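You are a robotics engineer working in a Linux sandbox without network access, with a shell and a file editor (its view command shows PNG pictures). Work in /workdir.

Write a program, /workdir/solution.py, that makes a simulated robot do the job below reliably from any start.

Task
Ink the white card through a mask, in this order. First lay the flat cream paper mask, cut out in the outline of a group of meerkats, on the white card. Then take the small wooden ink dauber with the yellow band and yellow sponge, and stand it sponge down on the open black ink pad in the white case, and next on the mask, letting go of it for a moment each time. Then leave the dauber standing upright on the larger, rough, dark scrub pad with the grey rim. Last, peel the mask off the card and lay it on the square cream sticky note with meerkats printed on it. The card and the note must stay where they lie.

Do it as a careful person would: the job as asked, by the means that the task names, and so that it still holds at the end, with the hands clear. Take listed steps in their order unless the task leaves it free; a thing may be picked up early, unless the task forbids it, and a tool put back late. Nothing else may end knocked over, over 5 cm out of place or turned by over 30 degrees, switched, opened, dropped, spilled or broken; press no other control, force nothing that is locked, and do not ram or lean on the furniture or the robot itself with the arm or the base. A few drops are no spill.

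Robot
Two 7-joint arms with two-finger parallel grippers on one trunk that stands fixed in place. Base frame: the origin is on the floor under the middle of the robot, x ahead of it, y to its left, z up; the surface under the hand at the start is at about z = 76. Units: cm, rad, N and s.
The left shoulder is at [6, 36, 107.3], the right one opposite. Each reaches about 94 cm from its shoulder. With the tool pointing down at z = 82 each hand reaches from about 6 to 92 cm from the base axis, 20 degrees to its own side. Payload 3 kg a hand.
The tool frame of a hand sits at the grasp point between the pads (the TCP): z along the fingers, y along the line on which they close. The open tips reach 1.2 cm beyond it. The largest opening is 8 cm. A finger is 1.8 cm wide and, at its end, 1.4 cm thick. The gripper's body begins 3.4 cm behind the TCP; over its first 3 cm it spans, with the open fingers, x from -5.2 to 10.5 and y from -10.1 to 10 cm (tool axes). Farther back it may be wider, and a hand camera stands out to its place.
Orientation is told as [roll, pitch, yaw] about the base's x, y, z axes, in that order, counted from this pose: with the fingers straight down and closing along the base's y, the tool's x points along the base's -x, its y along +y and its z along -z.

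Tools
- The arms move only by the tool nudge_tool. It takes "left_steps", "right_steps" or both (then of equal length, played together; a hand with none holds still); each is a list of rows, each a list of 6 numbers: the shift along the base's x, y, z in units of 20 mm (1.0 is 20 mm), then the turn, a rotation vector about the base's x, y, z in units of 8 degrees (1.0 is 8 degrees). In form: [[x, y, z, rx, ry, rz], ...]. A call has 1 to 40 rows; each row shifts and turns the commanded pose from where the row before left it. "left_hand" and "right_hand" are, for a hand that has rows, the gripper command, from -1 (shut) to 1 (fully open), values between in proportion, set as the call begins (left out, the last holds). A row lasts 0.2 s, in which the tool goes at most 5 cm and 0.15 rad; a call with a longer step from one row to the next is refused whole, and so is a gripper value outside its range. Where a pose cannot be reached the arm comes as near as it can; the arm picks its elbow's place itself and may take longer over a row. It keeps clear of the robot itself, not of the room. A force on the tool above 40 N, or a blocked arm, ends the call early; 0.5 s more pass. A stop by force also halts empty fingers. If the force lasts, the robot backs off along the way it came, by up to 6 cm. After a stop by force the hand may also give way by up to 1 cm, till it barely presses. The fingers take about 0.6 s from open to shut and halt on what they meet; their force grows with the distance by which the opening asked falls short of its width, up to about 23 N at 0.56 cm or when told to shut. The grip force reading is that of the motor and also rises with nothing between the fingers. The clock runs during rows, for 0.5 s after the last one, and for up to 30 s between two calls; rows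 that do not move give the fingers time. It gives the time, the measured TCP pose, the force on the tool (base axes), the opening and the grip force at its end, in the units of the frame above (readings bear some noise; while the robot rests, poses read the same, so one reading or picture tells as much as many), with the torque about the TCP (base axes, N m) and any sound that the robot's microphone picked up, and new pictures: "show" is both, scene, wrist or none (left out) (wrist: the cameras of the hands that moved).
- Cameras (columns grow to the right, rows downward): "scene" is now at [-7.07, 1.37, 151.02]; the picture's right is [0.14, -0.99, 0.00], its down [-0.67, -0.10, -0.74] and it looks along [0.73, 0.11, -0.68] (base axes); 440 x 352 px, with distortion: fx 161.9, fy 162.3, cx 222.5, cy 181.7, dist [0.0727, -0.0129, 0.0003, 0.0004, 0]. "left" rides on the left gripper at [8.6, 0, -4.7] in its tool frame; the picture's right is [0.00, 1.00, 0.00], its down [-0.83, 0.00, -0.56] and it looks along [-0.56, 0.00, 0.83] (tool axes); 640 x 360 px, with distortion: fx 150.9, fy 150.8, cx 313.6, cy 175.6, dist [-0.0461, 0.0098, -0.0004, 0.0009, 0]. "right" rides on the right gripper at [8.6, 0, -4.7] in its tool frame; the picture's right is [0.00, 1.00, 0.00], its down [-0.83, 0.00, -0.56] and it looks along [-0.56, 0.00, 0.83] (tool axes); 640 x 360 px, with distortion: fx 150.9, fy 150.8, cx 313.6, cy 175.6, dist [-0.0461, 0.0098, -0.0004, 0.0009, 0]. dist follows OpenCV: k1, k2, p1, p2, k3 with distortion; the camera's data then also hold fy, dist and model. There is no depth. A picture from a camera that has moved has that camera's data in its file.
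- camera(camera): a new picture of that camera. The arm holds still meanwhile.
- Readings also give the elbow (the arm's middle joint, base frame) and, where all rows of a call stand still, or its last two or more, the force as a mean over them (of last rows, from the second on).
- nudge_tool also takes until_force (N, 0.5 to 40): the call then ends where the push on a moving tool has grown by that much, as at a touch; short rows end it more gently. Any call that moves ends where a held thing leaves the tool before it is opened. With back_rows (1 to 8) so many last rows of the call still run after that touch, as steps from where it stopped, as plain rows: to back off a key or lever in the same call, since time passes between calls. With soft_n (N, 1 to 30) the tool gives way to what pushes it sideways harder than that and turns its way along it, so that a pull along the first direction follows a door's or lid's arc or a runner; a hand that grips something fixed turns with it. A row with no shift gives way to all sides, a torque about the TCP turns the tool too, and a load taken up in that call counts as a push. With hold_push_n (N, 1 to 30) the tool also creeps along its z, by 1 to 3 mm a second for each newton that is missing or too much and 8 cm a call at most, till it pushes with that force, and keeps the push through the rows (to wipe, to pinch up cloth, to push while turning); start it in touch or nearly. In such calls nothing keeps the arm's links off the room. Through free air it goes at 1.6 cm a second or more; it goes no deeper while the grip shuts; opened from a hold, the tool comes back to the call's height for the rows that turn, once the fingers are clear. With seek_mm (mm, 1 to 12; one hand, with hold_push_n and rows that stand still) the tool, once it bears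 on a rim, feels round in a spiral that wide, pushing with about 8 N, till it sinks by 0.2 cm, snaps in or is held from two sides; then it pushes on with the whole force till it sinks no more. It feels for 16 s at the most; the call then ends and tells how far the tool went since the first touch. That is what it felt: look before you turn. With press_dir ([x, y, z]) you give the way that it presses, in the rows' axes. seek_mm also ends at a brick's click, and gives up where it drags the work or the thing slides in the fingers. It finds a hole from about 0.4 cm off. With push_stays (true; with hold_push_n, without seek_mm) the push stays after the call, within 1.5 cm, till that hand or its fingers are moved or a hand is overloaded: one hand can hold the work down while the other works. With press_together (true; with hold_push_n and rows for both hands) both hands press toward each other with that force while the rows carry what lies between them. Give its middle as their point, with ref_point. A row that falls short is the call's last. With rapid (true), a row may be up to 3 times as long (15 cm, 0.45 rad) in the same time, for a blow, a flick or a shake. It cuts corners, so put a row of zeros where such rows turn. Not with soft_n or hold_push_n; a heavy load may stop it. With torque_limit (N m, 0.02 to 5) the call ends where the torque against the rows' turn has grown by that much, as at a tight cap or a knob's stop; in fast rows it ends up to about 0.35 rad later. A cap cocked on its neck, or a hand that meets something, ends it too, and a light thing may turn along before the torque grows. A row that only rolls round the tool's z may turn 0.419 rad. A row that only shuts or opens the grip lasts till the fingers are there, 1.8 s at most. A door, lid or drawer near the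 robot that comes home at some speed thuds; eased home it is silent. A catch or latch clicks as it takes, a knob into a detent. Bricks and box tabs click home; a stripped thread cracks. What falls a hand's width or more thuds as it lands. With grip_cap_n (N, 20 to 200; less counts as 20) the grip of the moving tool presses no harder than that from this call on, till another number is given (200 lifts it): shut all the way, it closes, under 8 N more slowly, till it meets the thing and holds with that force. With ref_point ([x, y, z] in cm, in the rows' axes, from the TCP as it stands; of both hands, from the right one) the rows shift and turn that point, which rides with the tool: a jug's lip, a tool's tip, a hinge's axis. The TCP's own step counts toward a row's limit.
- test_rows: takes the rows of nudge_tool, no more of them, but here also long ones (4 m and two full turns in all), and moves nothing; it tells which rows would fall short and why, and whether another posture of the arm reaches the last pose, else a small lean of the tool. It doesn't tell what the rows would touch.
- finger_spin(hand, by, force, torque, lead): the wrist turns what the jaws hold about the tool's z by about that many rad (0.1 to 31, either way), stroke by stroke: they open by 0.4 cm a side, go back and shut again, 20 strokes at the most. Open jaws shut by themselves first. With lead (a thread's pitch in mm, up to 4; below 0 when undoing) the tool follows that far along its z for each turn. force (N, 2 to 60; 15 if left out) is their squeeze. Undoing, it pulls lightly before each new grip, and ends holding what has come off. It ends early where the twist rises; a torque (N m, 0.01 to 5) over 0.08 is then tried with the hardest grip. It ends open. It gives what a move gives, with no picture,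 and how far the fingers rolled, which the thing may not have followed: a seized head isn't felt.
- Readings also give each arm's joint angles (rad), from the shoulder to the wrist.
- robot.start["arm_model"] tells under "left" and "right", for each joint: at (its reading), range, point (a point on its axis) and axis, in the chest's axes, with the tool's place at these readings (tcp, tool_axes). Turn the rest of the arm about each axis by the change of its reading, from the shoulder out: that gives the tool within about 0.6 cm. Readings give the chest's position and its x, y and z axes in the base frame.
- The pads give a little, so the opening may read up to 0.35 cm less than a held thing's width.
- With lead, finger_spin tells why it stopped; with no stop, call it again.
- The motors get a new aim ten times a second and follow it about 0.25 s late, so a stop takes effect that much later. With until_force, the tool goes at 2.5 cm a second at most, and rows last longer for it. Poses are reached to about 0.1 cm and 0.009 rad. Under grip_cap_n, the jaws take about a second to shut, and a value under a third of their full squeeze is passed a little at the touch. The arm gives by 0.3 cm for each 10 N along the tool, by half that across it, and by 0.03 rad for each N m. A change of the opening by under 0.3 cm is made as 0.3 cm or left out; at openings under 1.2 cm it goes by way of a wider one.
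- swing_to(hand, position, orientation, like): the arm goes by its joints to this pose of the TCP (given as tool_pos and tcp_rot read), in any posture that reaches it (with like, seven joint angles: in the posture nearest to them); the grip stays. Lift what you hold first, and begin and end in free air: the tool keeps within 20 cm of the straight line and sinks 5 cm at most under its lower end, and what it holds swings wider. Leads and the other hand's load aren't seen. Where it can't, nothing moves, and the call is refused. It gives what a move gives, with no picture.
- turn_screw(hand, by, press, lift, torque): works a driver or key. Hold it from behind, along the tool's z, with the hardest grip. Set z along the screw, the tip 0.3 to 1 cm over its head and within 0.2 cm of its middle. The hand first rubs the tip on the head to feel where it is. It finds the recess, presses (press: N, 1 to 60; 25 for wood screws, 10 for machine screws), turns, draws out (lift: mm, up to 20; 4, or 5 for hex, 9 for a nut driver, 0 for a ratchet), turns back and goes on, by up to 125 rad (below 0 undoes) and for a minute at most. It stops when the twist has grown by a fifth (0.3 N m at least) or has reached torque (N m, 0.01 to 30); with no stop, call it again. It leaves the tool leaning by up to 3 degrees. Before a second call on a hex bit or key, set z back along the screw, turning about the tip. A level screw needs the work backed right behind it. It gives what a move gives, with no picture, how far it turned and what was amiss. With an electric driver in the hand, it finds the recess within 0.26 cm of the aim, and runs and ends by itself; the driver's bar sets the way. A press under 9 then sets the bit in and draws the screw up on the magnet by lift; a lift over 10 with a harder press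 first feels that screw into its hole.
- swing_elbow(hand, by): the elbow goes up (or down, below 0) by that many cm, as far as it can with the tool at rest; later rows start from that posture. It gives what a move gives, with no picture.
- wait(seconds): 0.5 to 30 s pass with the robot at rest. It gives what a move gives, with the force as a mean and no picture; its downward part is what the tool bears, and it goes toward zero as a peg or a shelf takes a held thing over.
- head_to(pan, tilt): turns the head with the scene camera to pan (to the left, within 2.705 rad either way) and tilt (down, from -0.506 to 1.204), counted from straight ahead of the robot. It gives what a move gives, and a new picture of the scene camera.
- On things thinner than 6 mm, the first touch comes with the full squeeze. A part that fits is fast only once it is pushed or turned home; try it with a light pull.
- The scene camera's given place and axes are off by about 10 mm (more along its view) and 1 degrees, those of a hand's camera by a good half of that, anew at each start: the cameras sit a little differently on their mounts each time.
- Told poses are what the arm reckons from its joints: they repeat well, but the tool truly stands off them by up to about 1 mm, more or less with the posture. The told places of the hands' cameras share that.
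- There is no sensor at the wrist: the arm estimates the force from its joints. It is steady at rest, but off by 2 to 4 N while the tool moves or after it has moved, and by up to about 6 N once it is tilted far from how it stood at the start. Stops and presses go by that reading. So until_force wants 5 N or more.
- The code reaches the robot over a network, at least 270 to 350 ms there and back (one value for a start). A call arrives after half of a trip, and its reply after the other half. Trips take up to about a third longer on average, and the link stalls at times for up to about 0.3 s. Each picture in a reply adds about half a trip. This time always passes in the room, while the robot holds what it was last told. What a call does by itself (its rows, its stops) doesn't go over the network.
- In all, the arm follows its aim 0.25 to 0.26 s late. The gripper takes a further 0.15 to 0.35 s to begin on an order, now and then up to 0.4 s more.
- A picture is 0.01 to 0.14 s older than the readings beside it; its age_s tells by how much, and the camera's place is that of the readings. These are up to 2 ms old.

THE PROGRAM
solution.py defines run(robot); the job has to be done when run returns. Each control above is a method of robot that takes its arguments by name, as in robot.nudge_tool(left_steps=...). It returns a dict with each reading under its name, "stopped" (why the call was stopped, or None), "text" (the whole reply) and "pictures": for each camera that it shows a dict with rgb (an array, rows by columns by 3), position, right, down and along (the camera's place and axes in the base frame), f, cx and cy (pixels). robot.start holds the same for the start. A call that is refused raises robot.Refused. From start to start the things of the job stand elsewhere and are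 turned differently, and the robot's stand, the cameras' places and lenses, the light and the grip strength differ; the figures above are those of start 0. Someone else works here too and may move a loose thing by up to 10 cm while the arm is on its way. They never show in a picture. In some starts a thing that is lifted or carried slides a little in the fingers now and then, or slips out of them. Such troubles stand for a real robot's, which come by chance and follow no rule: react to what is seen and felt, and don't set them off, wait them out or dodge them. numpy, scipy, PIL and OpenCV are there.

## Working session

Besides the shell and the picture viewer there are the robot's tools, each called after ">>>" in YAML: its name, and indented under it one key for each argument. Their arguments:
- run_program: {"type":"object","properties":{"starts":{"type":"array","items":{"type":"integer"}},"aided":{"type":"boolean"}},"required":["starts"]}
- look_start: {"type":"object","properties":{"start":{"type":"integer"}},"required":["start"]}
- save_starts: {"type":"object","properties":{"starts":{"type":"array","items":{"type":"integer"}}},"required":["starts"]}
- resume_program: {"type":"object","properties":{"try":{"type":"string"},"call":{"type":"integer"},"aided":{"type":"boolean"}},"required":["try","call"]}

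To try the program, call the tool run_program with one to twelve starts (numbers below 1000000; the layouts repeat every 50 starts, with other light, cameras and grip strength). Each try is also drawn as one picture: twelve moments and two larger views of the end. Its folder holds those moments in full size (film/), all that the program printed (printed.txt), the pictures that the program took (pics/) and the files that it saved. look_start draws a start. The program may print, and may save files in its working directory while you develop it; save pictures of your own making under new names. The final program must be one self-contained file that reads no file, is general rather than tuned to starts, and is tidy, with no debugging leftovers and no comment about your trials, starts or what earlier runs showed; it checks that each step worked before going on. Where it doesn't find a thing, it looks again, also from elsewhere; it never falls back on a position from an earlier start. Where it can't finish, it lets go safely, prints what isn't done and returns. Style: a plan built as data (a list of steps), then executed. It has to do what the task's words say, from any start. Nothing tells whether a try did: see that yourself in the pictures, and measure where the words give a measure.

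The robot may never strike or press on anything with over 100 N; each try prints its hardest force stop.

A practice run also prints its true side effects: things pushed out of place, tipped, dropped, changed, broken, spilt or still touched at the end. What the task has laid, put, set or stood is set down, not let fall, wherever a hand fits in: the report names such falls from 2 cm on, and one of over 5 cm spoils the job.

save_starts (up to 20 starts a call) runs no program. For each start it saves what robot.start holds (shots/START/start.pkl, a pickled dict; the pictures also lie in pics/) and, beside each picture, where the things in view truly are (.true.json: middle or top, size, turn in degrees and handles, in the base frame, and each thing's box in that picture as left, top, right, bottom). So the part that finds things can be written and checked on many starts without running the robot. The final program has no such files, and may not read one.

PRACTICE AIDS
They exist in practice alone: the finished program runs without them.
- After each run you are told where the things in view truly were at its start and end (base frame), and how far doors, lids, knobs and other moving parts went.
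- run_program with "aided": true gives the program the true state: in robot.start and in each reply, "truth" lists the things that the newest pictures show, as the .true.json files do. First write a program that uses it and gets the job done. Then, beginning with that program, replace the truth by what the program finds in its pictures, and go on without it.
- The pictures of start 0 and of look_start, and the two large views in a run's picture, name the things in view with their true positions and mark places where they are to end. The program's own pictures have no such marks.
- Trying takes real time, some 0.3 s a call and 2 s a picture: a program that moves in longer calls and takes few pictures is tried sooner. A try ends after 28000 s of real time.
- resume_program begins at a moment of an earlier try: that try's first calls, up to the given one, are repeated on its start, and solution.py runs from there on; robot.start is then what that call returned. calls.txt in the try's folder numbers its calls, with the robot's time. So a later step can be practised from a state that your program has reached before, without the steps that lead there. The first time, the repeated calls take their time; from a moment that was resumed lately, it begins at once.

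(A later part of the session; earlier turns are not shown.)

```bash
cd /workdir; ls; ls src dev; wc -l src/*.py; cat src/mk.sh; cat src/a_head.py src/b_vision.py
```

```text
dev
layouts.txt
pics
runs
shots
solution.py
src
src_v1
src_v2
src_v3
start0
tl.py
dev:
c1.py
data.py
e1.py
e10.py
e11.py
e12.py
e13.py
e14.py
e15.py
e16.py
e17.py
e18.py
e2.py
e3.py
e4.py
e5.py
e6.py
e7.py
e8.py
e9.py
end.py
expo.py
f1.py
f2.py
f3.py
from.sh
g1.py
g2.py
g3.py
g4.py
g5.py
geo.py
j.py
last.sh
lg.sh
lib.py
mk.sh
mont.py
moved.py
rr.py
sat.py
sm.sh
t1.py
t10.py
t11.py
t12.py
t2.py
t3.py
t4.py
t5.py
t5r.py
t6.py
t7.py
t8.py
t9.py
v0.py
vt.py
x.py

src:
a_head.py
b_vision.py
c_hand.py
d_job.py
mk.sh
z_dev.py
  108 src/a_head.py
  282 src/b_vision.py
  168 src/c_hand.py
  398 src/d_job.py
   51 src/z_dev.py
 1007 total
#!/bin/bash
cd /workdir/src; cat a_head.py b_vision.py c_hand.py d_job.py "$@" > ../solution.py; python3 -c "import ast;ast.parse(open('/workdir/solution.py').read())"
"""Ink a card through a paper mask with a two-armed robot.

Lengths are in cm, angles in rad, all in the robot's base frame. Things are found with the hand
cameras, whose mounts are first corrected against the fingertips. The mask is handled by its
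faces only: a fingertip turns up the tall meerkat's head, and that tab is pinched.
"""
import contextlib
import math
from dataclasses import dataclass, replace

import cv2
import numpy as np
from scipy import ndimage, optimize
from scipy.spatial.transform import Rotation

TABLE = 76.0
PAPER = TABLE + 0.33            # top of the card and the note, which lie on the grid pad
FINGER_TIP = 1.18               # how far the fingertips reach beyond the tool's centre point
CRUISE = TABLE + 8.2            # hand height at which even a held thing clears the others
# Distances from the shoulder's axis with the fingers down: the least, an easy one, the most.
CRAMPED, ROOMY, REACH = 29.0, 35.0, 79.0
UP = np.array([0.0, 0.0, 1.0])
FINGERS_DOWN = np.diag([-1.0, 1.0, -1.0])

# The mask's outline about its middle; x runs from the straight base to the tall meerkat's head.
MASK_OUTLINE = np.array([
    (-1.4, -3.38), (-0.9, -3.33), (-0.39, -2.82), (0.6, -2.61), (0.78, -2.4), (0.81, -1.95),
    (0.63, -1.8), (0.24, -1.95), (-0.57, -1.83), (-0.6, -1.44), (-0.21, -1.0), (0.51, -0.87),
    (1.29, -1.14), (1.68, -0.84), (2.04, -0.84), (2.55, -1.05), (2.8, -0.45), (2.67, -0.09),
    (2.4, -0.14), (1.41, 0.09), (1.23, 0.27), (1.23, 0.84), (0.72, 0.84), (0.42, 1.02),
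    (0.27, 1.32), (0.24, 1.8), (0.57, 2.28), (0.45, 2.97), (0.21, 3.03), (-0.15, 2.61),
    (-0.48, 2.55), (-0.66, 3.09), (-0.96, 3.39), (-1.4, 3.34)])
MASK_BASE, HEAD_TIP, HEAD_Y = -1.4, 2.75, -0.5
INK_SPOT = (0.0, -0.35)         # on the mask, with the sponge's rim reaching through to the card
CARD_SPOT = (-0.7, -1.2)        # on the card, leaving the other hand room to hold its corner
CARD_CORNER = (5.0, 5.9)
NOTE_FLAT = -1.1                # the middle of the note's flat part; its far end curls up

# The dauber from its sponge up: height, radius and yellowness.
DAUBER_PROFILE = np.array([
    (0.0, 0.9, 1.0), (0.1, 0.97, 1.0), (0.62, 0.97, 1.0), (0.68, 1.02, 0.5), (1.1, 1.0, 0.5),
    (1.6, 0.6, 0.5), (2.8, 0.58, 0.5), (3.95, 0.87, 0.5), (4.0, 0.89, 1.0), (4.6, 0.86, 1.0),
    (4.65, 0.8, 0.5), (5.0, 0.45, 0.5)])
DAUBER_MIDDLE, DAUBER_BAND, DAUBER_RADIUS = 2.5, 4.3, 0.95
DAUBER_GRIP = 4.0               # height of the grasp above the sponge


@dataclass(frozen=True)
class Patch:
    """A rectangle that stands out from its surroundings in one layer of a picture."""
    name: str
    size: tuple
    z: float
    layer: str
    contrast: float


CARD = Patch("white card", (10.2, 12.7), PAPER, "light", 0.045)
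NOTE = Patch("sticky note", (7.6, 7.6), PAPER, "blue", -0.055)
INK_PAD = Patch("ink pad", (9.0, 6.5), TABLE + 2.6, "light", -1.0)
SCRUB_PAD = Patch("scrub pad", (14.0, 9.5), TABLE + 1.4, "light", -0.8)
PATCHES = {patch.name: patch for patch in (CARD, NOTE, INK_PAD, SCRUB_PAD)}
MASK, DAUBER, SPARE_SPOT = "mask", "dauber", "spare spot"


class Setback(Exception):
    """An attempt did not work out; the step may be tried again."""


class Refusal(Setback):
    """The robot would not make a move."""


class Slip(Setback):
    """What a hand held has left its fingers, about over `point`."""

    def __init__(self, thing, point):
        super().__init__(f"the {thing} slipped out of the fingers")
        self.thing, self.point = thing, point


def turn(angle):
    return Rotation.from_euler("z", angle).as_matrix()


def wrap(angle, middle=0.0, period=2 * math.pi):
    return (angle - middle + period / 2) % period - period / 2 + middle


@dataclass
class Place:
    """Where a thing lies or stands, and how well the picture bore that out."""
    at: np.ndarray
    heading: float = 0.0
    score: float = 1.0
    fallen: bool = False

    def point(self, x, y, z=0.0):
        """Base-frame points from coordinates in the thing's own frame."""
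        return self.at + np.stack(np.broadcast_arrays(x, y, z), -1) @ turn(self.heading).T

    def own(self, point):
        return (np.asarray(point) - self.at) @ turn(self.heading)

    def distance(self, other):
        return float(np.linalg.norm(self.at[:2] - other.at[:2]))


# ---------------------------------------------------------------- seeing

class View:
    """A hand camera's picture together with the geometry that it was taken in."""

    def __init__(self, picture, tcp, tool, opening, mount):
        self.picture, self.tcp, self.tool, self.opening = picture, tcp, tool, opening
        red, green, blue = np.moveaxis(picture["rgb"].astype(np.float32) + 6.0, -1, 0)
        self.layers = {"light": np.log((red + green + blue) / 3), "blue": np.log(blue / red),
                       "yellow": np.log(np.minimum(red, green) / blue)}
        self.set_mount(mount)

    def set_mount(self, mount):
        """Put the camera at a place in the tool frame, with a roll about its line of sight."""
        if mount is None:
            mount = np.append((self.picture["position"] - self.tcp) @ self.tool, 0.0)
        told = np.array([self.picture[axis] for axis in ("right", "down", "along")], float)
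        self.mount, self.eye = mount, self.tcp + self.tool @ mount[:3]
        self.axes = turn(mount[3]) @ told

    def project(self, points):
        lens = self.picture
        ray = (np.asarray(points, float) - self.eye) @ self.axes.T
        depth = np.maximum(ray[..., 2], 1e-3)
        x, y = ray[..., 0] / depth, ray[..., 1] / depth
        k1, k2, p1, p2, k3 = lens["dist"]
        r2 = np.minimum(x * x + y * y, 9.0)
        radial = 1 + r2 * (k1 + r2 * (k2 + r2 * k3))
        u = lens["f"] * (x * radial + 2 * p1 * x * y + p2 * (r2 + 2 * x * x)) + lens["cx"]
        v = lens["fy"] * (y * radial + p1 * (r2 + 2 * y * y) + 2 * p2 * x * y) + lens["cy"]
        return np.stack([u, v], -1)

    def unproject(self, pixel, z):
        """The point at height z that shows at this pixel."""
        lens = self.picture
        matrix = np.array([[lens["f"], 0, lens["cx"]], [0, lens["fy"], lens["cy"]], [0, 0, 1]])
        flat = cv2.undistortPoints(np.array([[pixel]], float), matrix, np.asarray(lens["dist"]))
        ray = np.append(flat.ravel(), 1.0) @ self.axes
        return self.eye + ray * (z - self.eye[2]) / min(ray[2], -1e-3)

    def pad_marks(self):
        """For each finger pad, the column of its inner side and the row of its tip."""
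        half = self.opening / 2
        return np.array([(self.project(self.tcp + self.tool @ [-0.9, side * half, 0.6])[0],
                          self.project(self.tcp + self.tool @ [0.9, side * (half + 0.5), 0.92])[1])
                         for side in (-1, 1)])

    def clear(self, pixels):
        """Which pixels lie in the picture and are not hidden by the hand."""
        (left, tip), (right, _) = self.pad_marks()
        u, v = pixels[..., 0], pixels[..., 1]
        outside = np.maximum(left - u, u - right)
        lowest = np.where(outside < -4, tip + 45, tip - 4 + np.clip(outside - 35, 0, 45))
        return (u > 1) & (u < self.picture["rgb"].shape[1] - 2) & (v > 1) & (v < lowest)

    def sample(self, layer, points):
        """A layer's values at these points, and whether each of them is in sight."""
        pixels = self.project(points)
        values = ndimage.map_coordinates(self.layers[layer], [pixels[..., 1], pixels[..., 0]],
                                         order=1, mode="nearest")
        return values, self.clear(pixels)


def lattice(half_x, half_y, step):
    return np.meshgrid(*(step * np.arange(-round(half / step), round(half / step) + 1)
                         for half in (half_x, half_y)), indexing="ij")


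def edge_along(profile, start, way):
    """Where a brightness profile, followed out of a dark area near `start`, is half way up."""
    near = np.arange(start - 4, start + 5)
    steepest = near[np.argmax(way * np.gradient(profile)[near])]
    span = steepest + way * np.arange(-3, 4)
    rising = np.maximum.accumulate(profile[span])
    return float(np.interp((rising[0] + rising[-1]) / 2, rising, span))


def find_mount(view):
    """The camera's mount as the black finger pads show it, or None if they are not distinct."""
    grey = np.exp(view.layers["light"])
    dark = cv2.GaussianBlur(grey, (0, 0), 0.8) < 0.47 * np.percentile(grey[195:275, 230:400], 60)
    labels, count = ndimage.label(ndimage.binary_opening(dark, np.ones((7, 7))))
    blobs = [np.nonzero(labels == k) for k in range(1, count + 1)]
    marks = []
    for side, (column, row) in zip((-1, 1), view.pad_marks()):
        near = [(v, u) for v, u in blobs if 250 < len(u) < 1400
                and math.hypot(u.mean() - column - 9 * side, v.mean() - row - 18) < 36]
        if len(near) != 1:
            return None
        v, u = near[0]
        inner = u.max() if side < 0 else u.min()
        tip = edge_along(grey[:, inner + side * np.arange(5, 13)].mean(1), v.min(), -1)
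        marks.append((edge_along(grey[round(tip) + np.arange(10, 18)].mean(0), inner, -side), tip))

    def misfit(mount):
        view.set_mount(mount)
        return np.append(view.pad_marks() - marks, 15 * mount[3])

    return optimize.least_squares(misfit, view.mount).x


def find_patch(view, patch, around, radius):
    """The best place for a rectangle whose four sides all show the patch's contrast."""
    step, blur = 0.2, 0.25
    half = np.array(patch.size) / 2
    x, y = lattice(*[radius + np.hypot(*half) + 1] * 2, step)
    sides = np.round(half / step).astype(int)

    def best_at(heading):
        frame = Place(np.array([*around[:2], patch.z]), heading)
        values, seen = view.sample(patch.layer, frame.point(x, y))
        seen = ndimage.minimum_filter(seen, 5)
        slopes = [ndimage.gaussian_filter(values, blur / step, order) * 3 * blur / step
                  / patch.contrast for order in ((1, 0), (0, 1))]
        weight = seen * np.exp(-(ndimage.maximum_filter(np.hypot(*slopes), 5) / 5) ** 2)
        support = []
        for axis, slope in enumerate(slopes):
            line = ndimage.uniform_filter1d(np.tanh(slope) * weight, 2 * sides[1 - axis], 1 - axis)
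            support += [np.roll(line, sides[axis], axis), -np.roll(line, -sides[axis], axis)]
        score = (np.min(support, 0) + np.mean(support, 0)) / 2 * (np.hypot(x, y) <= radius)
        k = np.unravel_index(np.argmax(score), score.shape)
        return Place(frame.point(x[k], y[k]), heading, float(score[k]))

    period = math.pi / 2 if half[0] == half[1] else math.pi
    found = max(map(best_at, np.arange(-period / 2, period / 2, period / 30)), key=score_of)
    return max(map(best_at, found.heading + np.radians(np.arange(-3, 4))), key=score_of)


def score_of(place):
    return place.score


def mask_stencil(x, y, blur):
    """The mask's softened silhouette at points of its own frame, and the points near it."""
    step, half = 0.04, 150
    shape = np.zeros((2 * half + 1,) * 2, np.uint8)
    cv2.fillPoly(shape, [np.round(MASK_OUTLINE[:, ::-1] / step + half).astype(np.int32)], 1)
    depth = (ndimage.distance_transform_edt(shape) - ndimage.distance_transform_edt(1 - shape))
    depth = ndimage.map_coordinates(depth * step, [x / step + half, y / step + half],
                                    order=1, mode="nearest")
    return 0.5 + 0.5 * np.tanh(depth / blur), depth > -0.9


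def find_mask(view, z, contrast, around, radius):
    """The mask lying flat at height z, where it is bluer than its ground by about `contrast`."""
    step = 0.2
    frame = Place(np.array([*around[:2], z]))
    x, y = lattice(radius + 5, radius + 5, step)
    values, seen = view.sample("blue", frame.point(x, y))
    values, seen = (values / contrast).astype(np.float32), seen.astype(np.float32)
    headings = np.radians(np.arange(-180, 180, 12))
    tx, ty = lattice(5, 5, step)
    cos, sin = np.cos(headings)[:, None, None], np.sin(headings)[:, None, None]
    best = Place(frame.at, 0.0, -1.0)
    for heading, shape, near in zip(headings, *mask_stencil(cos * tx + sin * ty,
                                                            cos * ty - sin * tx, 0.25)):
        mean = (near / near.sum()).astype(np.float32)
        pattern = (mean * (shape - shape[near].mean()) / shape[near].std()).astype(np.float32)
        spread = cv2.filter2D(values ** 2, -1, mean) - cv2.filter2D(values, -1, mean) ** 2
        score = cv2.filter2D(values, -1, pattern) / np.sqrt(np.maximum(spread, 0) + 0.02)
        score *= (cv2.filter2D(seen, -1, mean) > 0.8) & (np.hypot(x, y) <= radius)
        k = np.unravel_index(np.argmax(score), score.shape)
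        if score[k] > best.score:
            best = Place(frame.point(x[k], y[k]), heading, float(score[k]))
    return fit_mask(view, contrast, best) if best.score > 0.5 else best


def fit_mask(view, contrast, guess):
    """Refine the mask's place on its outline, leaving out the head, which may be turned up."""
    x, y = lattice(4.0, 4.4, 0.08)
    shape, near = mask_stencil(x, y, 0.15)
    near &= (x < 1.8) & view.sample("blue", guess.point(x, y))[1]
    if near.sum() < 2000:
        return Place(guess.at, guess.heading, 0.0)
    x, y = x[near], y[near]
    terms = np.column_stack([shape[near], np.ones_like(x), x, y])
    solver = np.linalg.pinv(terms)

    def explain(change):
        place = Place(guess.point(change[0], change[1]), guess.heading + change[2] / 3)
        values = view.sample("blue", place.point(x, y))[0] / contrast
        weights = solver @ values
        signal = max(weights[0], 0.0) * terms[:, 0].std()
        place.score = signal / math.sqrt(signal ** 2 + np.var(values - terms @ weights) + 0.005)
        return place

    simplex = np.vstack([np.zeros(3), 0.2 * np.eye(3)])
    fit = optimize.minimize(lambda change: -explain(change).score, simplex[0], method="Nelder-Mead",
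                            options={"initial_simplex": simplex, "xatol": 0.004, "fatol": 1e-4})
    return explain(fit.x)


def head_reach(view, contrast, mask):
    """How far the head reaches along the mask's x: less than HEAD_TIP if it is turned up."""
    along = np.arange(0.8, 3.6, 0.02)
    x, y = np.meshgrid(along, HEAD_Y + np.linspace(-0.2, 0.2, 9), indexing="ij")
    profile = view.sample("blue", mask.point(x, y))[0].mean(1) / contrast
    level = (np.median(profile[along < 1.6]) + np.median(profile[along > 3.1])) / 2
    return float(along[0] + 0.02 * np.count_nonzero(profile > level))


def shading(view, place):
    """How dark print and ink make the paper round a place."""
    values = view.sample("light", place.point(*lattice(1.2, 2.4, 0.1)))[0]
    return ndimage.gaussian_filter(np.percentile(values, 80) - values, 3)


def draw_dauber(view, foot, axis):
    """How yellow the dauber would show: a picture cut-out and its upper left pixel."""
    heights = np.arange(0.0, 5.01, 0.1)
    radii, shades = (np.interp(heights, DAUBER_PROFILE[:, 0], DAUBER_PROFILE[:, k]) for k in (1, 2))
    angles = np.linspace(0, 2 * math.pi, 20, endpoint=False)
    ring = np.column_stack([np.cos(angles), np.sin(angles)]) @ np.linalg.svd([axis])[2][1:]
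    discs = view.project(foot + heights[:, None, None] * axis + radii[:, None, None] * ring)
    margin = 2 + 0.3 * np.ptp(discs[0], axis=0).max()
    corner = np.floor(discs.min((0, 1)) - margin).astype(int)
    size = np.minimum(np.ceil(discs.max((0, 1)) + margin).astype(int) - corner, 200)
    canvas = np.zeros(3 * size[::-1], np.float32)
    for k in np.argsort(heights * np.dot(view.eye - foot, axis)):
        outline = np.round((discs[k] - corner) * 3 + 1).astype(np.int32)
        cv2.fillConvexPoly(canvas, outline, float(shades[k]))
    small = cv2.resize(canvas, tuple(int(n) for n in size), interpolation=cv2.INTER_AREA)
    return cv2.GaussianBlur(small, (0, 0), 1.0), corner


def match_dauber(view, yellow, place):
    """Slide the drawn dauber over the picture near a place; gives the place where it fits best."""
    axis = turn(place.heading)[:, 0] if place.fallen else UP
    start = place.point(-DAUBER_MIDDLE, 0, DAUBER_RADIUS) if place.fallen else place.at
    foot, border, score = start, 220, 0.0
    padded = cv2.copyMakeBorder(yellow, *[border] * 4, cv2.BORDER_CONSTANT, value=0)
    for reach in (12, 3):
        band = view.project(foot + DAUBER_BAND * axis)
        if not view.clear(band):
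            return replace(place, score=0.0)
        drawn, corner = draw_dauber(view, foot, axis)
        left, top = np.maximum(corner + border - reach, 0)
        window = padded[top:top + drawn.shape[0] + 2 * reach, left:left + drawn.shape[1] + 2 * reach]
        gain = cv2.matchTemplate(window, drawn, cv2.TM_CCOEFF) / (drawn.var() * drawn.size + 1e-6)
        scores = cv2.matchTemplate(window, drawn, cv2.TM_CCOEFF_NORMED) * np.clip(gain / 0.5, 0, 1)
        scores = cv2.resize(scores, None, fx=5, fy=5, interpolation=cv2.INTER_CUBIC)
        _, score, _, peak = cv2.minMaxLoc(scores)
        band = band + (np.array(peak) - 2) / 5 - reach
        foot = view.unproject(band, foot[2] + DAUBER_BAND * axis[2]) - DAUBER_BAND * axis
    return replace(place, at=place.at + foot - start, score=float(score))


def yellow_spots(view, wood):
    """How much yellower than the table's wood each pixel is, up to 1, and where that peaks."""
    yellow = np.clip(view.layers["yellow"] - wood - 0.03, 0, None).astype(np.float32) / 0.3
    lit = np.clip((np.exp(view.layers["light"]) - 25) / 20, 0, 1)
    smooth = cv2.GaussianBlur(yellow * lit, (0, 0), 1.2)
    rows, columns = np.nonzero((smooth == ndimage.maximum_filter(smooth, 9)) & (smooth > 0.5))
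    spots = np.column_stack([columns, rows]).astype(float)
    return np.minimum(yellow, 1) * lit, spots[view.clear(spots)]


def find_dauber(view, wood, ground, around, radius):
    """The dauber, standing or fallen; `ground` gives the height of what lies under a point."""
    yellow, spots = yellow_spots(view, wood)

    def under(spot, height):
        for z in (INK_PAD.z, SCRUB_PAD.z, PAPER, TABLE):
            point = view.unproject(spot, z + height) - height * UP
            if ground(point) >= z:
                break
        return point

    guesses = []
    for spot in spots:
        guesses.append(Place(under(spot, DAUBER_BAND)))
        band = under(spot, DAUBER_RADIUS)
        guesses += [Place(band - (DAUBER_BAND - DAUBER_MIDDLE) * turn(heading)[:, 0], heading,
                          fallen=True) for heading in np.radians(np.arange(0, 360, 20))]
    best = max((match_dauber(view, yellow, guess) for guess in guesses
                if np.linalg.norm(guess.at[:2] - around[:2]) < radius),
               key=score_of, default=Place(around, score=0.0))
    if best.fallen:
        headings = best.heading + np.radians(np.arange(-12, 13, 3) + [[0], [180]]).ravel()
        best = max((match_dauber(view, yellow, replace(best, heading=heading))
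                    for heading in headings), key=score_of)
    return best
```

```bash
cd /workdir; cat src/c_hand.py
```

```text
# ---------------------------------------------------------------- moving

def facing(yaw, lean=0.0):
    """The tool with its fingers down, turned by `yaw` and leaning over to its camera's side."""
    return turn(yaw) @ FINGERS_DOWN @ Rotation.from_euler("y", -lean).as_matrix()


class Hand:
    """One arm with its gripper and its camera."""

    def __init__(self, robot, side):
        self.robot, self.side, self.reply = robot, side, robot.start
        self.outward = 1 if side == "left" else -1
        self.yaw = -self.outward * math.pi / 2      # at work the camera looks in from outside
        self.mount = self.wood = self.view = self.load = None

    @property
    def at(self):
        return np.array(self.reply[self.side + "_tool_pos"], float)

    @property
    def tool(self):
        angles = self.reply[self.side + "_tcp_rot"]
        return Rotation.from_euler("xyz", angles).as_matrix() @ FINGERS_DOWN

    @property
    def opening(self):
        return float(self.reply[self.side + "_gripper_width"])

    def yaw_of(self, tool):
        """A tool's yaw, counted within the one full turn that the wrist allows."""
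        return wrap(math.atan2(-tool[0, 1], tool[1, 1]), -self.outward * math.pi / 3)

    def look(self):
        self.play([np.zeros(3)], show="wrist")
        picture = self.reply["pictures"][self.side]
        self.view = View(picture, self.at, self.tool, self.opening, self.mount)
        return self.view

    def bearing(self, point):
        """A point's distance and direction from the shoulder's axis."""
        x, y = point[0] - 6.0, point[1] - 36.0 * self.outward
        return math.hypot(x, y), math.atan2(y, x)

    def within_reach(self, point, least=0.0):
        """The nearest point that is neither too far from the shoulder nor nearer than `least`."""
        distance, direction = self.bearing(point)
        return point + (np.clip(distance, least, REACH) - distance) * turn(direction)[:, 0]

    def stance(self, point, lean=0.0):
        """The tool for work at a point; near the shoulder a lean puts the wrist beyond it."""
        if not lean:
            return facing(self.yaw)
        distance, direction = self.bearing(point)
        return facing(direction if distance < ROOMY else -self.yaw, lean)

    def command(self, control, **options):
        """Call a control that moves this arm, and heed a slip or a stop that was not asked for."""
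        try:
            self.reply = control(**options)
        except self.robot.Refused as refusal:
            raise Refusal(f"a move was refused: {refusal}") from refusal
        stop = self.reply["stopped"] or ""
        if self.load and "left the tool" in stop or self.load == DAUBER and self.opening < 0.8:
            thing, self.load = self.load, None
            raise Slip(thing, np.append(self.at[:2], TABLE))
        if stop and "until_force" not in options:
            raise Setback(f"the {self.side} hand was {stop}")

    def play(self, shifts, spin=(0, 0, 0), opening=None, **options):
        """Run one row for each shift, sharing out the rotation vector `spin` among them."""
        share = np.asarray(spin) / len(shifts) / math.radians(8)
        options[self.side + "_steps"] = [[*map(float, np.asarray(shift) / 2), *map(float, share)]
                                         for shift in shifts]
        if opening is not None:
            options[self.side + "_hand"] = opening / 4 - 1
        self.command(self.robot.nudge_tool, **options)

    def is_at(self, point, tool, within):
        askew = Rotation.from_matrix(tool @ self.tool.T).magnitude()
        return np.linalg.norm(point - self.at) < within and askew < 0.1

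    def move(self, to, tool=None, opening=None, pace=4.0, within=0.3):
        """Go straight to a pose, at most `pace` cm a row; tells whether the hand got there."""
        tool = self.tool if tool is None else tool
        for share in (1.0, 0.7, 0.7):
            shift = share * (to - self.at)
            spin = share * Rotation.from_matrix(tool @ self.tool.T).as_rotvec()
            rows = math.ceil(max(np.linalg.norm(shift) / pace, np.linalg.norm(spin) / 0.13, 2))
            rows = min(rows, 40)
            self.play([shift / rows] * rows, spin, opening)
            if self.is_at(to, tool, within):
                return True
        return False

    def rise(self, height):
        if self.at[2] < height - 0.3:
            self.move(np.append(self.at[:2], height), pace=1.5, within=1.0)

    def untwist(self):
        """Bring the elbow back over the arm if work near the shoulder has swung it aside."""
        if abs(self.reply[self.side + "_joint angles"][2]) < 0.7:
            return
        self.rise(CRUISE + 7)
        shoulder = -self.outward * self.bearing(self.at)[1]
        wrist = shoulder + self.outward * self.yaw_of(self.tool)
        with contextlib.suppress(Refusal):
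            self.command(self.robot.swing_to, hand=self.side, position=self.at.tolist(),
                         orientation=self.reply[self.side + "_tcp_rot"],
                         like=[shoulder, 0.0, 0.0, 2.4, 0.0, 0.8, wrist])

    def travel(self, to, tool, opening=None):
        """Go to a pose over the top of everything on the table, turning only where the arm has
        room for it; tells whether the hand got there."""
        self.rise(CRUISE)
        over = np.append(to[:2], max(to[2], CRUISE))
        start, end = self.within_reach(self.at, ROOMY), self.within_reach(over, ROOMY)
        first, last = self.yaw_of(self.tool), self.yaw_of(tool)
        shares = np.linspace(0, 1, math.ceil(abs(last - first) / 2.0) + 1)[1:-1]
        turning = [(start + share * (end - start), facing(first + share * (last - first)))
                   for share in shares]
        for point, pose in [(start, self.tool), *turning, (end, tool), (over, tool)]:
            if not self.is_at(point, pose, 1.0):
                self.move(point, pose, opening, 2.5 if self.load else 4.0, within=1.0)
            if point is start:
                self.untwist()
        return self.is_at(over, tool, 1.0) and (
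            to[2] >= CRUISE or self.move(to, tool, opening, pace=1.5))

    def arrive(self, to, tool, opening=None):
        if not self.travel(to, tool, opening):
            raise Setback(f"the {self.side} hand does not reach {np.round(to, 1)}")

    def grip(self, *openings, force=200):
        for opening in openings:
            self.play([np.zeros(3)] * 4, opening=opening, grip_cap_n=force)

    def pinch(self):
        """Shut the fingers gently on paper, and anew if that leaves no gap between them."""
        for _ in range(3):
            self.grip(0.5, 0.0, 0.0, force=20)
            if self.opening > 0.02:
                return

    def release(self, *openings):
        self.load = None
        self.grip(*openings)

    def touch(self, depth, ease=0.0):
        """Sink until something is felt, then ease off upward."""
        self.play([-0.125 * UP] * math.ceil(depth / 0.125) + [np.zeros(3)] * 2, until_force=5)
        if not self.reply["stopped"]:
            raise Setback(f"the {self.side} hand felt nothing under it")
        if ease:
            self.play([ease / 2 * UP] * 2)

    def dip(self, depth):
        """Sink by `depth`, or less if something is felt, and come up a little at once."""
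        self.play([-depth / 12 * UP] * 12 + [np.zeros(3), 0.15 * UP], until_force=5, back_rows=1)

    def look_from(self, point, yaw):
        self.travel(self.within_reach(np.array(point, float), CRAMPED), facing(yaw))
        return self.look()

    def park(self):
        self.travel(np.array([42, 38 * self.outward, 100]), facing(0))
```

```bash
cd /workdir; cat src/d_job.py
```

```text
# ---------------------------------------------------------------- the job

# Close looks at a thing: how far beyond it, to its side and above it the hand stands.
FLAT_LOOKS = ((3, 0, 11.5), (3, 3, 10), (2, -3, 12), (4, 5, 13), (3, 0, 9))
DAUBER_LOOKS = ((0, 0, 8.5), (4, 2, 10), (1, -3, 11))
# Where a hand searches: x, y counted outward, z and the camera's quarter turns inward.
OVERVIEW = ((62, 16, 100, 0), (38, 22, 100, 0), (34, 2, 96, 0), (36, 26, 94, 2), (50, 38, 98, 0),
            (74, 20, 94, 0), (60, -12, 96, 0), (36, 48, 94, 1))
LOW_SWEEP = tuple((x, y, 91, 1) for x in (62, 48, 74) for y in (4, 16, -10, 28))
LEAN = 0.35                     # toward the camera, as far as that still clears the low things
BACK_LEAN = -0.7                # the other way, for work that is close to the shoulder


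def mask_contrast(z):
    """The cream mask is bluer than the table's wood and less blue than paper."""
    return 0.2 if z < PAPER - 0.1 else -0.08


class Job:
    def __init__(self, robot):
        self.hands = {side: Hand(robot, side) for side in ("left", "right")}
        self.hand = self.helper = self.grasp = None
        self.seen = {}

    def use(self, side):
        """Work with this hand from now on, with the other out of its way."""
        if self.hand is not self.hands[side]:
            self.helper = self.hands["left" if side == "right" else "right"]
            self.helper.park()
            self.hand = self.hands[side]
        if self.hand.mount is None:
            self.calibrate()

    def calibrate(self):
        """Find the camera's true mount from the fingertips, and the colour of the wood."""
        hand, mounts = self.hand, []
        for x, y, z in ((32, 12, 88), (38, 28, 88), (40, 0, 87), (38, 42, 90)):
            hand.travel(np.array([x, y * hand.outward, z]), facing(0))
            for opening in (8.0, 6.0, 4.0):
                hand.grip(opening)
                mounts += [mount for mount in [find_mount(hand.look())] if mount is not None]
            agreeing = [mount for mount in mounts
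                        if np.linalg.norm((mount - np.median(mounts, 0))[:3]) < 0.15]
            if len(agreeing) >= 3:
                hand.mount = np.mean(agreeing, 0)
                hand.wood = float(np.median(hand.view.layers["yellow"][:130]))
                return
        raise Setback(f"the {hand.side} camera does not show its fingertips clearly")

    # ------------------------------------------------------------ finding things

    def lies_on(self, point, patch, margin):
        """Whether a point is at least `margin` inside a patch, as that was last seen."""
        return (patch.name in self.seen and
                all(np.abs(self.seen[patch.name].own(point)[:2]) < np.array(patch.size) / 2 - margin))

    def ground(self, point):
        """The height of what lies under a point."""
        under = [patch.z for patch in PATCHES.values() if self.lies_on(point, patch, 0)]
        return max(under, default=TABLE)

    def spot(self, name, view, around, radius):
        """The thing's place in this view, if it shows there well enough."""
        if name == MASK:
            places = [find_mask(view, z, mask_contrast(z), around, radius) for z in (TABLE, PAPER)]
            places, enough = [p for p in places if not self.lies_on(p.at, NOTE, 0)], 0.8
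        elif name == DAUBER:
            places, enough = [find_dauber(view, self.hand.wood, self.ground, around, radius)], 0.82
        else:
            places, enough = [find_patch(view, PATCHES[name], around, radius)], 0.47
        return max((p for p in places if p.score >= enough), key=score_of, default=None)

    def inspect(self, name, guess):
        """Look closely where the thing is thought to be, following it if it is near by."""
        hand = self.hand
        looks = list(DAUBER_LOOKS if name == DAUBER else FLAT_LOOKS)
        for _ in range(len(looks) + 2):
            beyond, aside, above = looks[0]
            stand = Place(guess.at, hand.yaw).point(beyond, aside * hand.outward, above)
            place = self.spot(name, hand.look_from(stand, hand.yaw), guess.at, 14)
            if place is None:
                looks.pop(0)
                if not looks:
                    break
            elif place.distance(guess) < 2.5:
                self.seen[name] = place
                return place
            guess = place or guess
        return None

    def guesses(self, name):
        """Places worth a close look: where the thing was last, then what a search turns up."""
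        hand = self.hand
        if name in self.seen:
            yield self.seen[name]
        for x, y, z, quarters in LOW_SWEEP if name in (CARD.name, NOTE.name) else OVERVIEW:
            view = hand.look_from((x, y * hand.outward, z), quarters * hand.yaw)
            place = self.spot(name, view, hand.at, 1.2 * (z - TABLE) + 5)
            if place:
                yield place

    def locate(self, name):
        for guess in self.guesses(name):
            place = self.inspect(name, guess)
            if place:
                return place
        raise Setback(f"the {name} is not to be seen")

    # ------------------------------------------------------------ the dauber

    def in_the_way(self, place):
        """Whether the hand would hit a dauber at this place when it handles the mask."""
        x, y = self.seen[MASK].own(place.at)[:2]
        return -12.5 < x < 15 and -13.5 < y < 11.5

    def spare_spot(self):
        """A bare piece of table near the dauber, within easy reach and out of the way."""
        hand = self.hand
        spots = [Place(np.array([x, y * hand.outward, TABLE]))
                 for x in (32, 38, 44, 50) for y in range(-14, 41, 6)]
        for spot in sorted(spots, key=self.seen[DAUBER].distance):
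            if self.in_the_way(spot) or self.ground(spot.at) > TABLE or hand.bearing(spot.at)[0] < 38:
                continue
            view = hand.look_from(Place(spot.at, hand.yaw).point(3, 0, 11.5), hand.yaw)
            values, seen = view.sample("yellow", spot.point(*lattice(3.4, 3.4, 0.2)))
            if seen.all() and np.abs(ndimage.uniform_filter(values, 5) - hand.wood).max() < 0.09:
                return spot
        raise Setback("there is no free spot for the dauber")

    def back_lean(self, *places):
        """The lean with which the hand can work at all these places."""
        return BACK_LEAN * any(self.hand.bearing(place.at)[0] < CRAMPED for place in places)

    def hold(self, lean, height):
        """Note how the dauber is held: by the hand's lean and height when it is to be put down."""
        self.hand.load, self.grasp = DAUBER, (lean, height)

    def set_down(self, foot, leeway=0.8):
        """Lower the dauber till it bears, `leeway` below its foot at the most, and draw back."""
        hand, (lean, height) = self.hand, self.grasp
        tool = hand.stance(foot, lean)
        hand.arrive(foot + (height + 1.6) * UP, tool)
        if abs(foot[2] - PAPER) < 0.1:
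            hand.dip(1.45)              # paper slides away under the least push
        else:
            hand.touch(1.6 + leeway, ease=0.1)
        hand.release(hand.opening + 0.8, min(hand.opening + 3.2, 8.0))
        self.seen[DAUBER] = Place(foot)
        hand.move(hand.at - 3.0 * tool[:, 2], pace=1.0)
        hand.rise(foot[2] + 8.5)

    def straddle(self, point, tool, opening):
        """Lower the open fingers round a fallen dauber; tells whether they got down beside it."""
        hand = self.hand
        if not hand.travel(point + 4.4 * UP, tool, opening):
            return False
        hand.touch(3.6, ease=0.2)
        return hand.at[2] < point[2] + 2.55

    def free_dauber(self):
        """Move a dauber that has fallen in an awkward place, by its waist or by its ends."""
        hand, spot = self.hand, self.spare_spot()
        for quarter, opening in ((0, 3.2), (1, 6.6)):
            dauber = self.locate(DAUBER)
            lean = self.back_lean(dauber)
            easy = hand.yaw_of(hand.stance(dauber.at, lean))
            tool = facing(wrap(dauber.heading + quarter * math.pi / 2, easy, math.pi), lean)
            if self.straddle(dauber.at, tool, opening):
                hand.grip(0.0)
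                self.hold(lean, hand.at[2] - dauber.at[2])
                self.set_down(spot.at)
                return self.locate(DAUBER)
        raise Setback("the fingers do not get round the dauber")

    def take_fallen_dauber(self, dauber):
        """Grip the band from a lean; the sponge's end, should that be met instead, is thicker."""
        hand = self.hand
        for heading in (dauber.heading, dauber.heading + math.pi):
            band = Place(dauber.at, heading).point(DAUBER_BAND - DAUBER_MIDDLE + 0.25, 0)
            if not self.straddle(band, facing(heading + math.pi, LEAN), 3.6):
                break
            hand.grip(2.6, 0.0)
            if 1.4 < hand.opening < 1.93:
                self.hold(LEAN - math.pi / 2, DAUBER_BAND + 0.3)
                return True
            hand.grip(3.6)
        return False

    def take_dauber(self, goal):
        """Grip the dauber in such a way that it can be stood at the goal."""
        hand, dauber = self.hand, self.locate(DAUBER)
        if dauber.fallen:
            if not (self.take_fallen_dauber(dauber) or self.take_fallen_dauber(self.free_dauber())):
                raise Setback("the fingers do not get hold of the fallen dauber")
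            return
        lean = self.back_lean(dauber, goal)
        tool = hand.stance(dauber.at, lean)
        hand.arrive(dauber.at + 7.0 * UP, tool, 5.0)
        hand.grip(5.0)
        hand.move(dauber.at + DAUBER_GRIP * UP, tool, pace=0.75)
        hand.grip(2.6, 0.0)
        if not 1.0 < hand.opening < 2.4:
            hand.grip(5.0)
            raise Setback("the fingers missed the dauber")
        self.hold(lean, hand.at[2] - dauber.at[2])

    def stand_dauber(self, side, target):
        """Stand the dauber on a thing, let go of it and see that it stands there."""
        self.use(side)
        goal = self.spare_spot() if target == SPARE_SPOT else self.locate(target)
        self.take_dauber(goal)
        if target != SPARE_SPOT:
            goal = self.locate(target)
        foot = self.hand.within_reach(goal.point(*INK_SPOT) if target == MASK else goal.at)
        self.set_down(foot)
        dauber = self.locate(DAUBER)
        if target in PATCHES:
            self.locate(target)
            placed = self.lies_on(dauber.at, PATCHES[target], 1.5)
        else:
            placed = dauber.distance(Place(foot)) < 0.9
        if dauber.fallen or not placed:
            raise Setback(f"the dauber does not stand on the {target}")

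    # ------------------------------------------------------------ the mask

    @staticmethod
    def across(heading, dip=0.0):
        """The tool with its fingers closing along a heading; `dip` lowers the finger ahead."""
        return Rotation.from_rotvec(dip * turn(heading)[:, 1]).as_matrix() @ facing(heading + math.pi / 2)

    def hover(self, mask):
        """The mask's exact place and its head's reach, from between the open fingers."""
        hand, contrast = self.hand, mask_contrast(mask.at[2])
        hand.move(mask.point(0.75, HEAD_Y, 4.0), self.across(mask.heading), 4.8, pace=1.5)
        view = hand.look()
        exact = fit_mask(view, contrast, mask)
        if exact.score < 0.8 or exact.distance(mask) > 1.5:
            raise Setback("the mask is not where it was seen")
        self.seen[MASK] = exact
        return exact, head_reach(view, contrast, exact)

    def raise_tab(self, mask, bite):
        """Catch the head's edge with the far fingertip and sweep it up and back."""
        hand = self.hand
        start = mask.point(HEAD_TIP + 0.4 - hand.opening / 2, HEAD_Y, FINGER_TIP + 0.55)
        hand.move(start, self.across(mask.heading, 0.008), pace=1.0, within=0.15)
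        hand.touch(1.5)
        run_up = mask.own(hand.at)[0] + hand.opening / 2 - HEAD_TIP + bite
        sweep = [(-run_up / 4, 0, 0)] * 4 + [(-0.08, 0, 0.05)] * 2 + [(-0.07, 0, 0.07)] * 4
        floor = hand.at[2]
        hand.play(np.array(sweep) @ turn(mask.heading).T)
        hand.play(np.array([(0.15, 0, 0)] * 2 + [(0, 0, 0.5)] * 2) @ turn(mask.heading).T)
        return floor

    def peel(self, mask, reach, height):
        """Pinch the tab by its faces and peel the mask back over its base."""
        hand, tool = self.hand, self.across(mask.heading)
        tab = mask.point(reach - 0.1, HEAD_Y)
        hand.move(np.append(tab[:2], height + 1.0), tool, opening=1.4, pace=1.0)
        hand.grip(1.4)
        hand.move(np.append(tab[:2], height), tool, pace=0.3, within=0.09)
        hand.grip(0.9)
        hand.pinch()
        hand.load = MASK
        pull = [(-0.07, 0, 0.1)] * 6 + [(-0.2, 0, 0.27)] * 12 + [(-0.1, 0, 0.3)] * 8
        hand.play(np.array(pull) @ turn(mask.heading).T)

    @contextlib.contextmanager
    def card_held_down(self):
        """Press the card's corner down with a finger of the other hand, which leans far back."""
        hand, helper, card = self.hand, self.helper, self.locate(CARD.name)
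        aside = card.point(-3, 9 * hand.outward, 8.5)
        hand.travel(aside, hand.tool)
        try:
            near_finger_low = Rotation.from_euler("y", -0.04).as_matrix()
            helper.arrive(card.point(*CARD_CORNER, 2.5), near_finger_low @ facing(-helper.yaw, -0.83), 1.2)
            helper.touch(1.8)
            helper.play([np.zeros(3)] * 6, hold_push_n=6, push_stays=True, press_dir=[0, 0, -1])
            yield
        finally:
            try:
                hand.move(aside, pace=2.0, within=1.0)
            finally:
                helper.park()

    def take_mask(self):
        hand, mask = self.hand, self.locate(MASK)
        floor = mask.at[2] + FINGER_TIP + 0.05
        with self.card_held_down() if self.lies_on(mask.at, CARD, -3) else contextlib.nullcontext():
            hand.travel(mask.point(0.75, HEAD_Y, 4.0), self.across(mask.heading), 4.8)
            for bite, gap in ((0.12, 0.17), (0.2, 0.12), (0.05, 0.07), (0.3, 0.17), (0.15, 0.02)):
                mask, reach = self.hover(mask)
                if reach > HEAD_TIP - 0.25:
                    floor = self.raise_tab(mask, bite)
                    mask, reach = self.hover(mask)
                if reach <= HEAD_TIP - 0.25:
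                    self.peel(mask, reach, floor + gap)
                    if fit_mask(hand.look(), mask_contrast(mask.at[2]), mask).score < 0.75:
                        return
                    hand.load = None
        raise Setback("the mask does not come up")

    def put_mask(self, goal):
        """Set the hanging mask's base down and swing the tab about it to just over the paper."""
        hand = self.hand
        angles, lengths = np.radians(np.linspace(53, 7.5, 13)), np.linspace(3.28, 3.48, 13)
        arc = goal.point(MASK_BASE + lengths * np.cos(angles), HEAD_Y,
                         FINGER_TIP + lengths * np.sin(angles))
        hand.arrive(arc[0] + 1.5 * UP, self.across(goal.heading))
        hand.move(arc[0], pace=0.4, within=0.25)
        hand.play(np.diff(arc, axis=0))
        hand.release(0.4, 1.0, 3.0)
        self.seen[MASK] = goal

    def make_room(self, side):
        """Stand the dauber aside if it is in the way at the mask."""
        self.use(side)
        self.locate(MASK)
        if self.in_the_way(self.locate(DAUBER)):
            self.stand_dauber(side, SPARE_SPOT)

    def mask_to_card(self, side):
        self.use(side)
        self.locate(CARD.name)
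        self.take_mask()
        card = self.locate(CARD.name)
        self.put_mask(Place(card.point(*CARD_SPOT), card.heading))
        if not self.lies_on(self.locate(MASK).at, CARD, 3.0):
            raise Setback("the mask does not lie on the card")

    def mask_to_note(self, side):
        self.use(side)
        note = self.locate(NOTE.name)
        bare = shading(self.hand.view, Place(note.point(NOTE_FLAT, 0), note.heading))
        self.take_mask()
        note = self.locate(NOTE.name)
        goal = Place(note.point(NOTE_FLAT, 0), note.heading)
        self.put_mask(goal)
        self.locate(NOTE.name)
        self.blot = (shading(self.hand.view, goal) - bare).max()
        if self.blot < 0.1:
            raise Setback("the mask does not lie on the note")

    def let_go(self):
        """Set down what a hand still holds, and bring the hand up."""
        hand = self.hand
        if hand is None:
            return
        if hand.load == MASK:
            self.put_mask(self.seen[MASK])
        elif hand.load == DAUBER:
            self.set_down(self.seen[DAUBER].at, leeway=3.0)
        hand.rise(CRUISE + 3)


@dataclass(frozen=True)
class Step:
    text: str
    action: object
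    arguments: tuple = ()
    attempts: int = 6


PLAN = [
    Step("make room round the mask", Job.make_room, ("right",)),
    Step("lay the mask on the card", Job.mask_to_card, ("right",)),
    Step("stand the dauber on the ink pad", Job.stand_dauber, ("right", INK_PAD.name)),
    Step("stand the dauber on the mask", Job.stand_dauber, ("right", MASK)),
    Step("leave the dauber on the scrub pad", Job.stand_dauber, ("left", SCRUB_PAD.name)),
    Step("lay the mask on the sticky note", Job.mask_to_note, ("right",)),
]


def carry_out(job, step):
    for _ in range(step.attempts):
        try:
            job.let_go()
            step.action(job, *step.arguments)
            return True
        except Setback as setback:
            print(f"{step.text}: {setback}")
            if isinstance(setback, Slip):
                job.seen[setback.thing] = Place(setback.point)
    with contextlib.suppress(Setback):
        job.let_go()
    return False


def run(robot):
    job = Job(robot)
    for number, step in enumerate(PLAN):
        if not carry_out(job, step):
            print("Not done:", "; ".join(left.text for left in PLAN[number:]))
            break
    for hand in job.hands.values():
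        with contextlib.suppress(Setback):
            hand.park()
```

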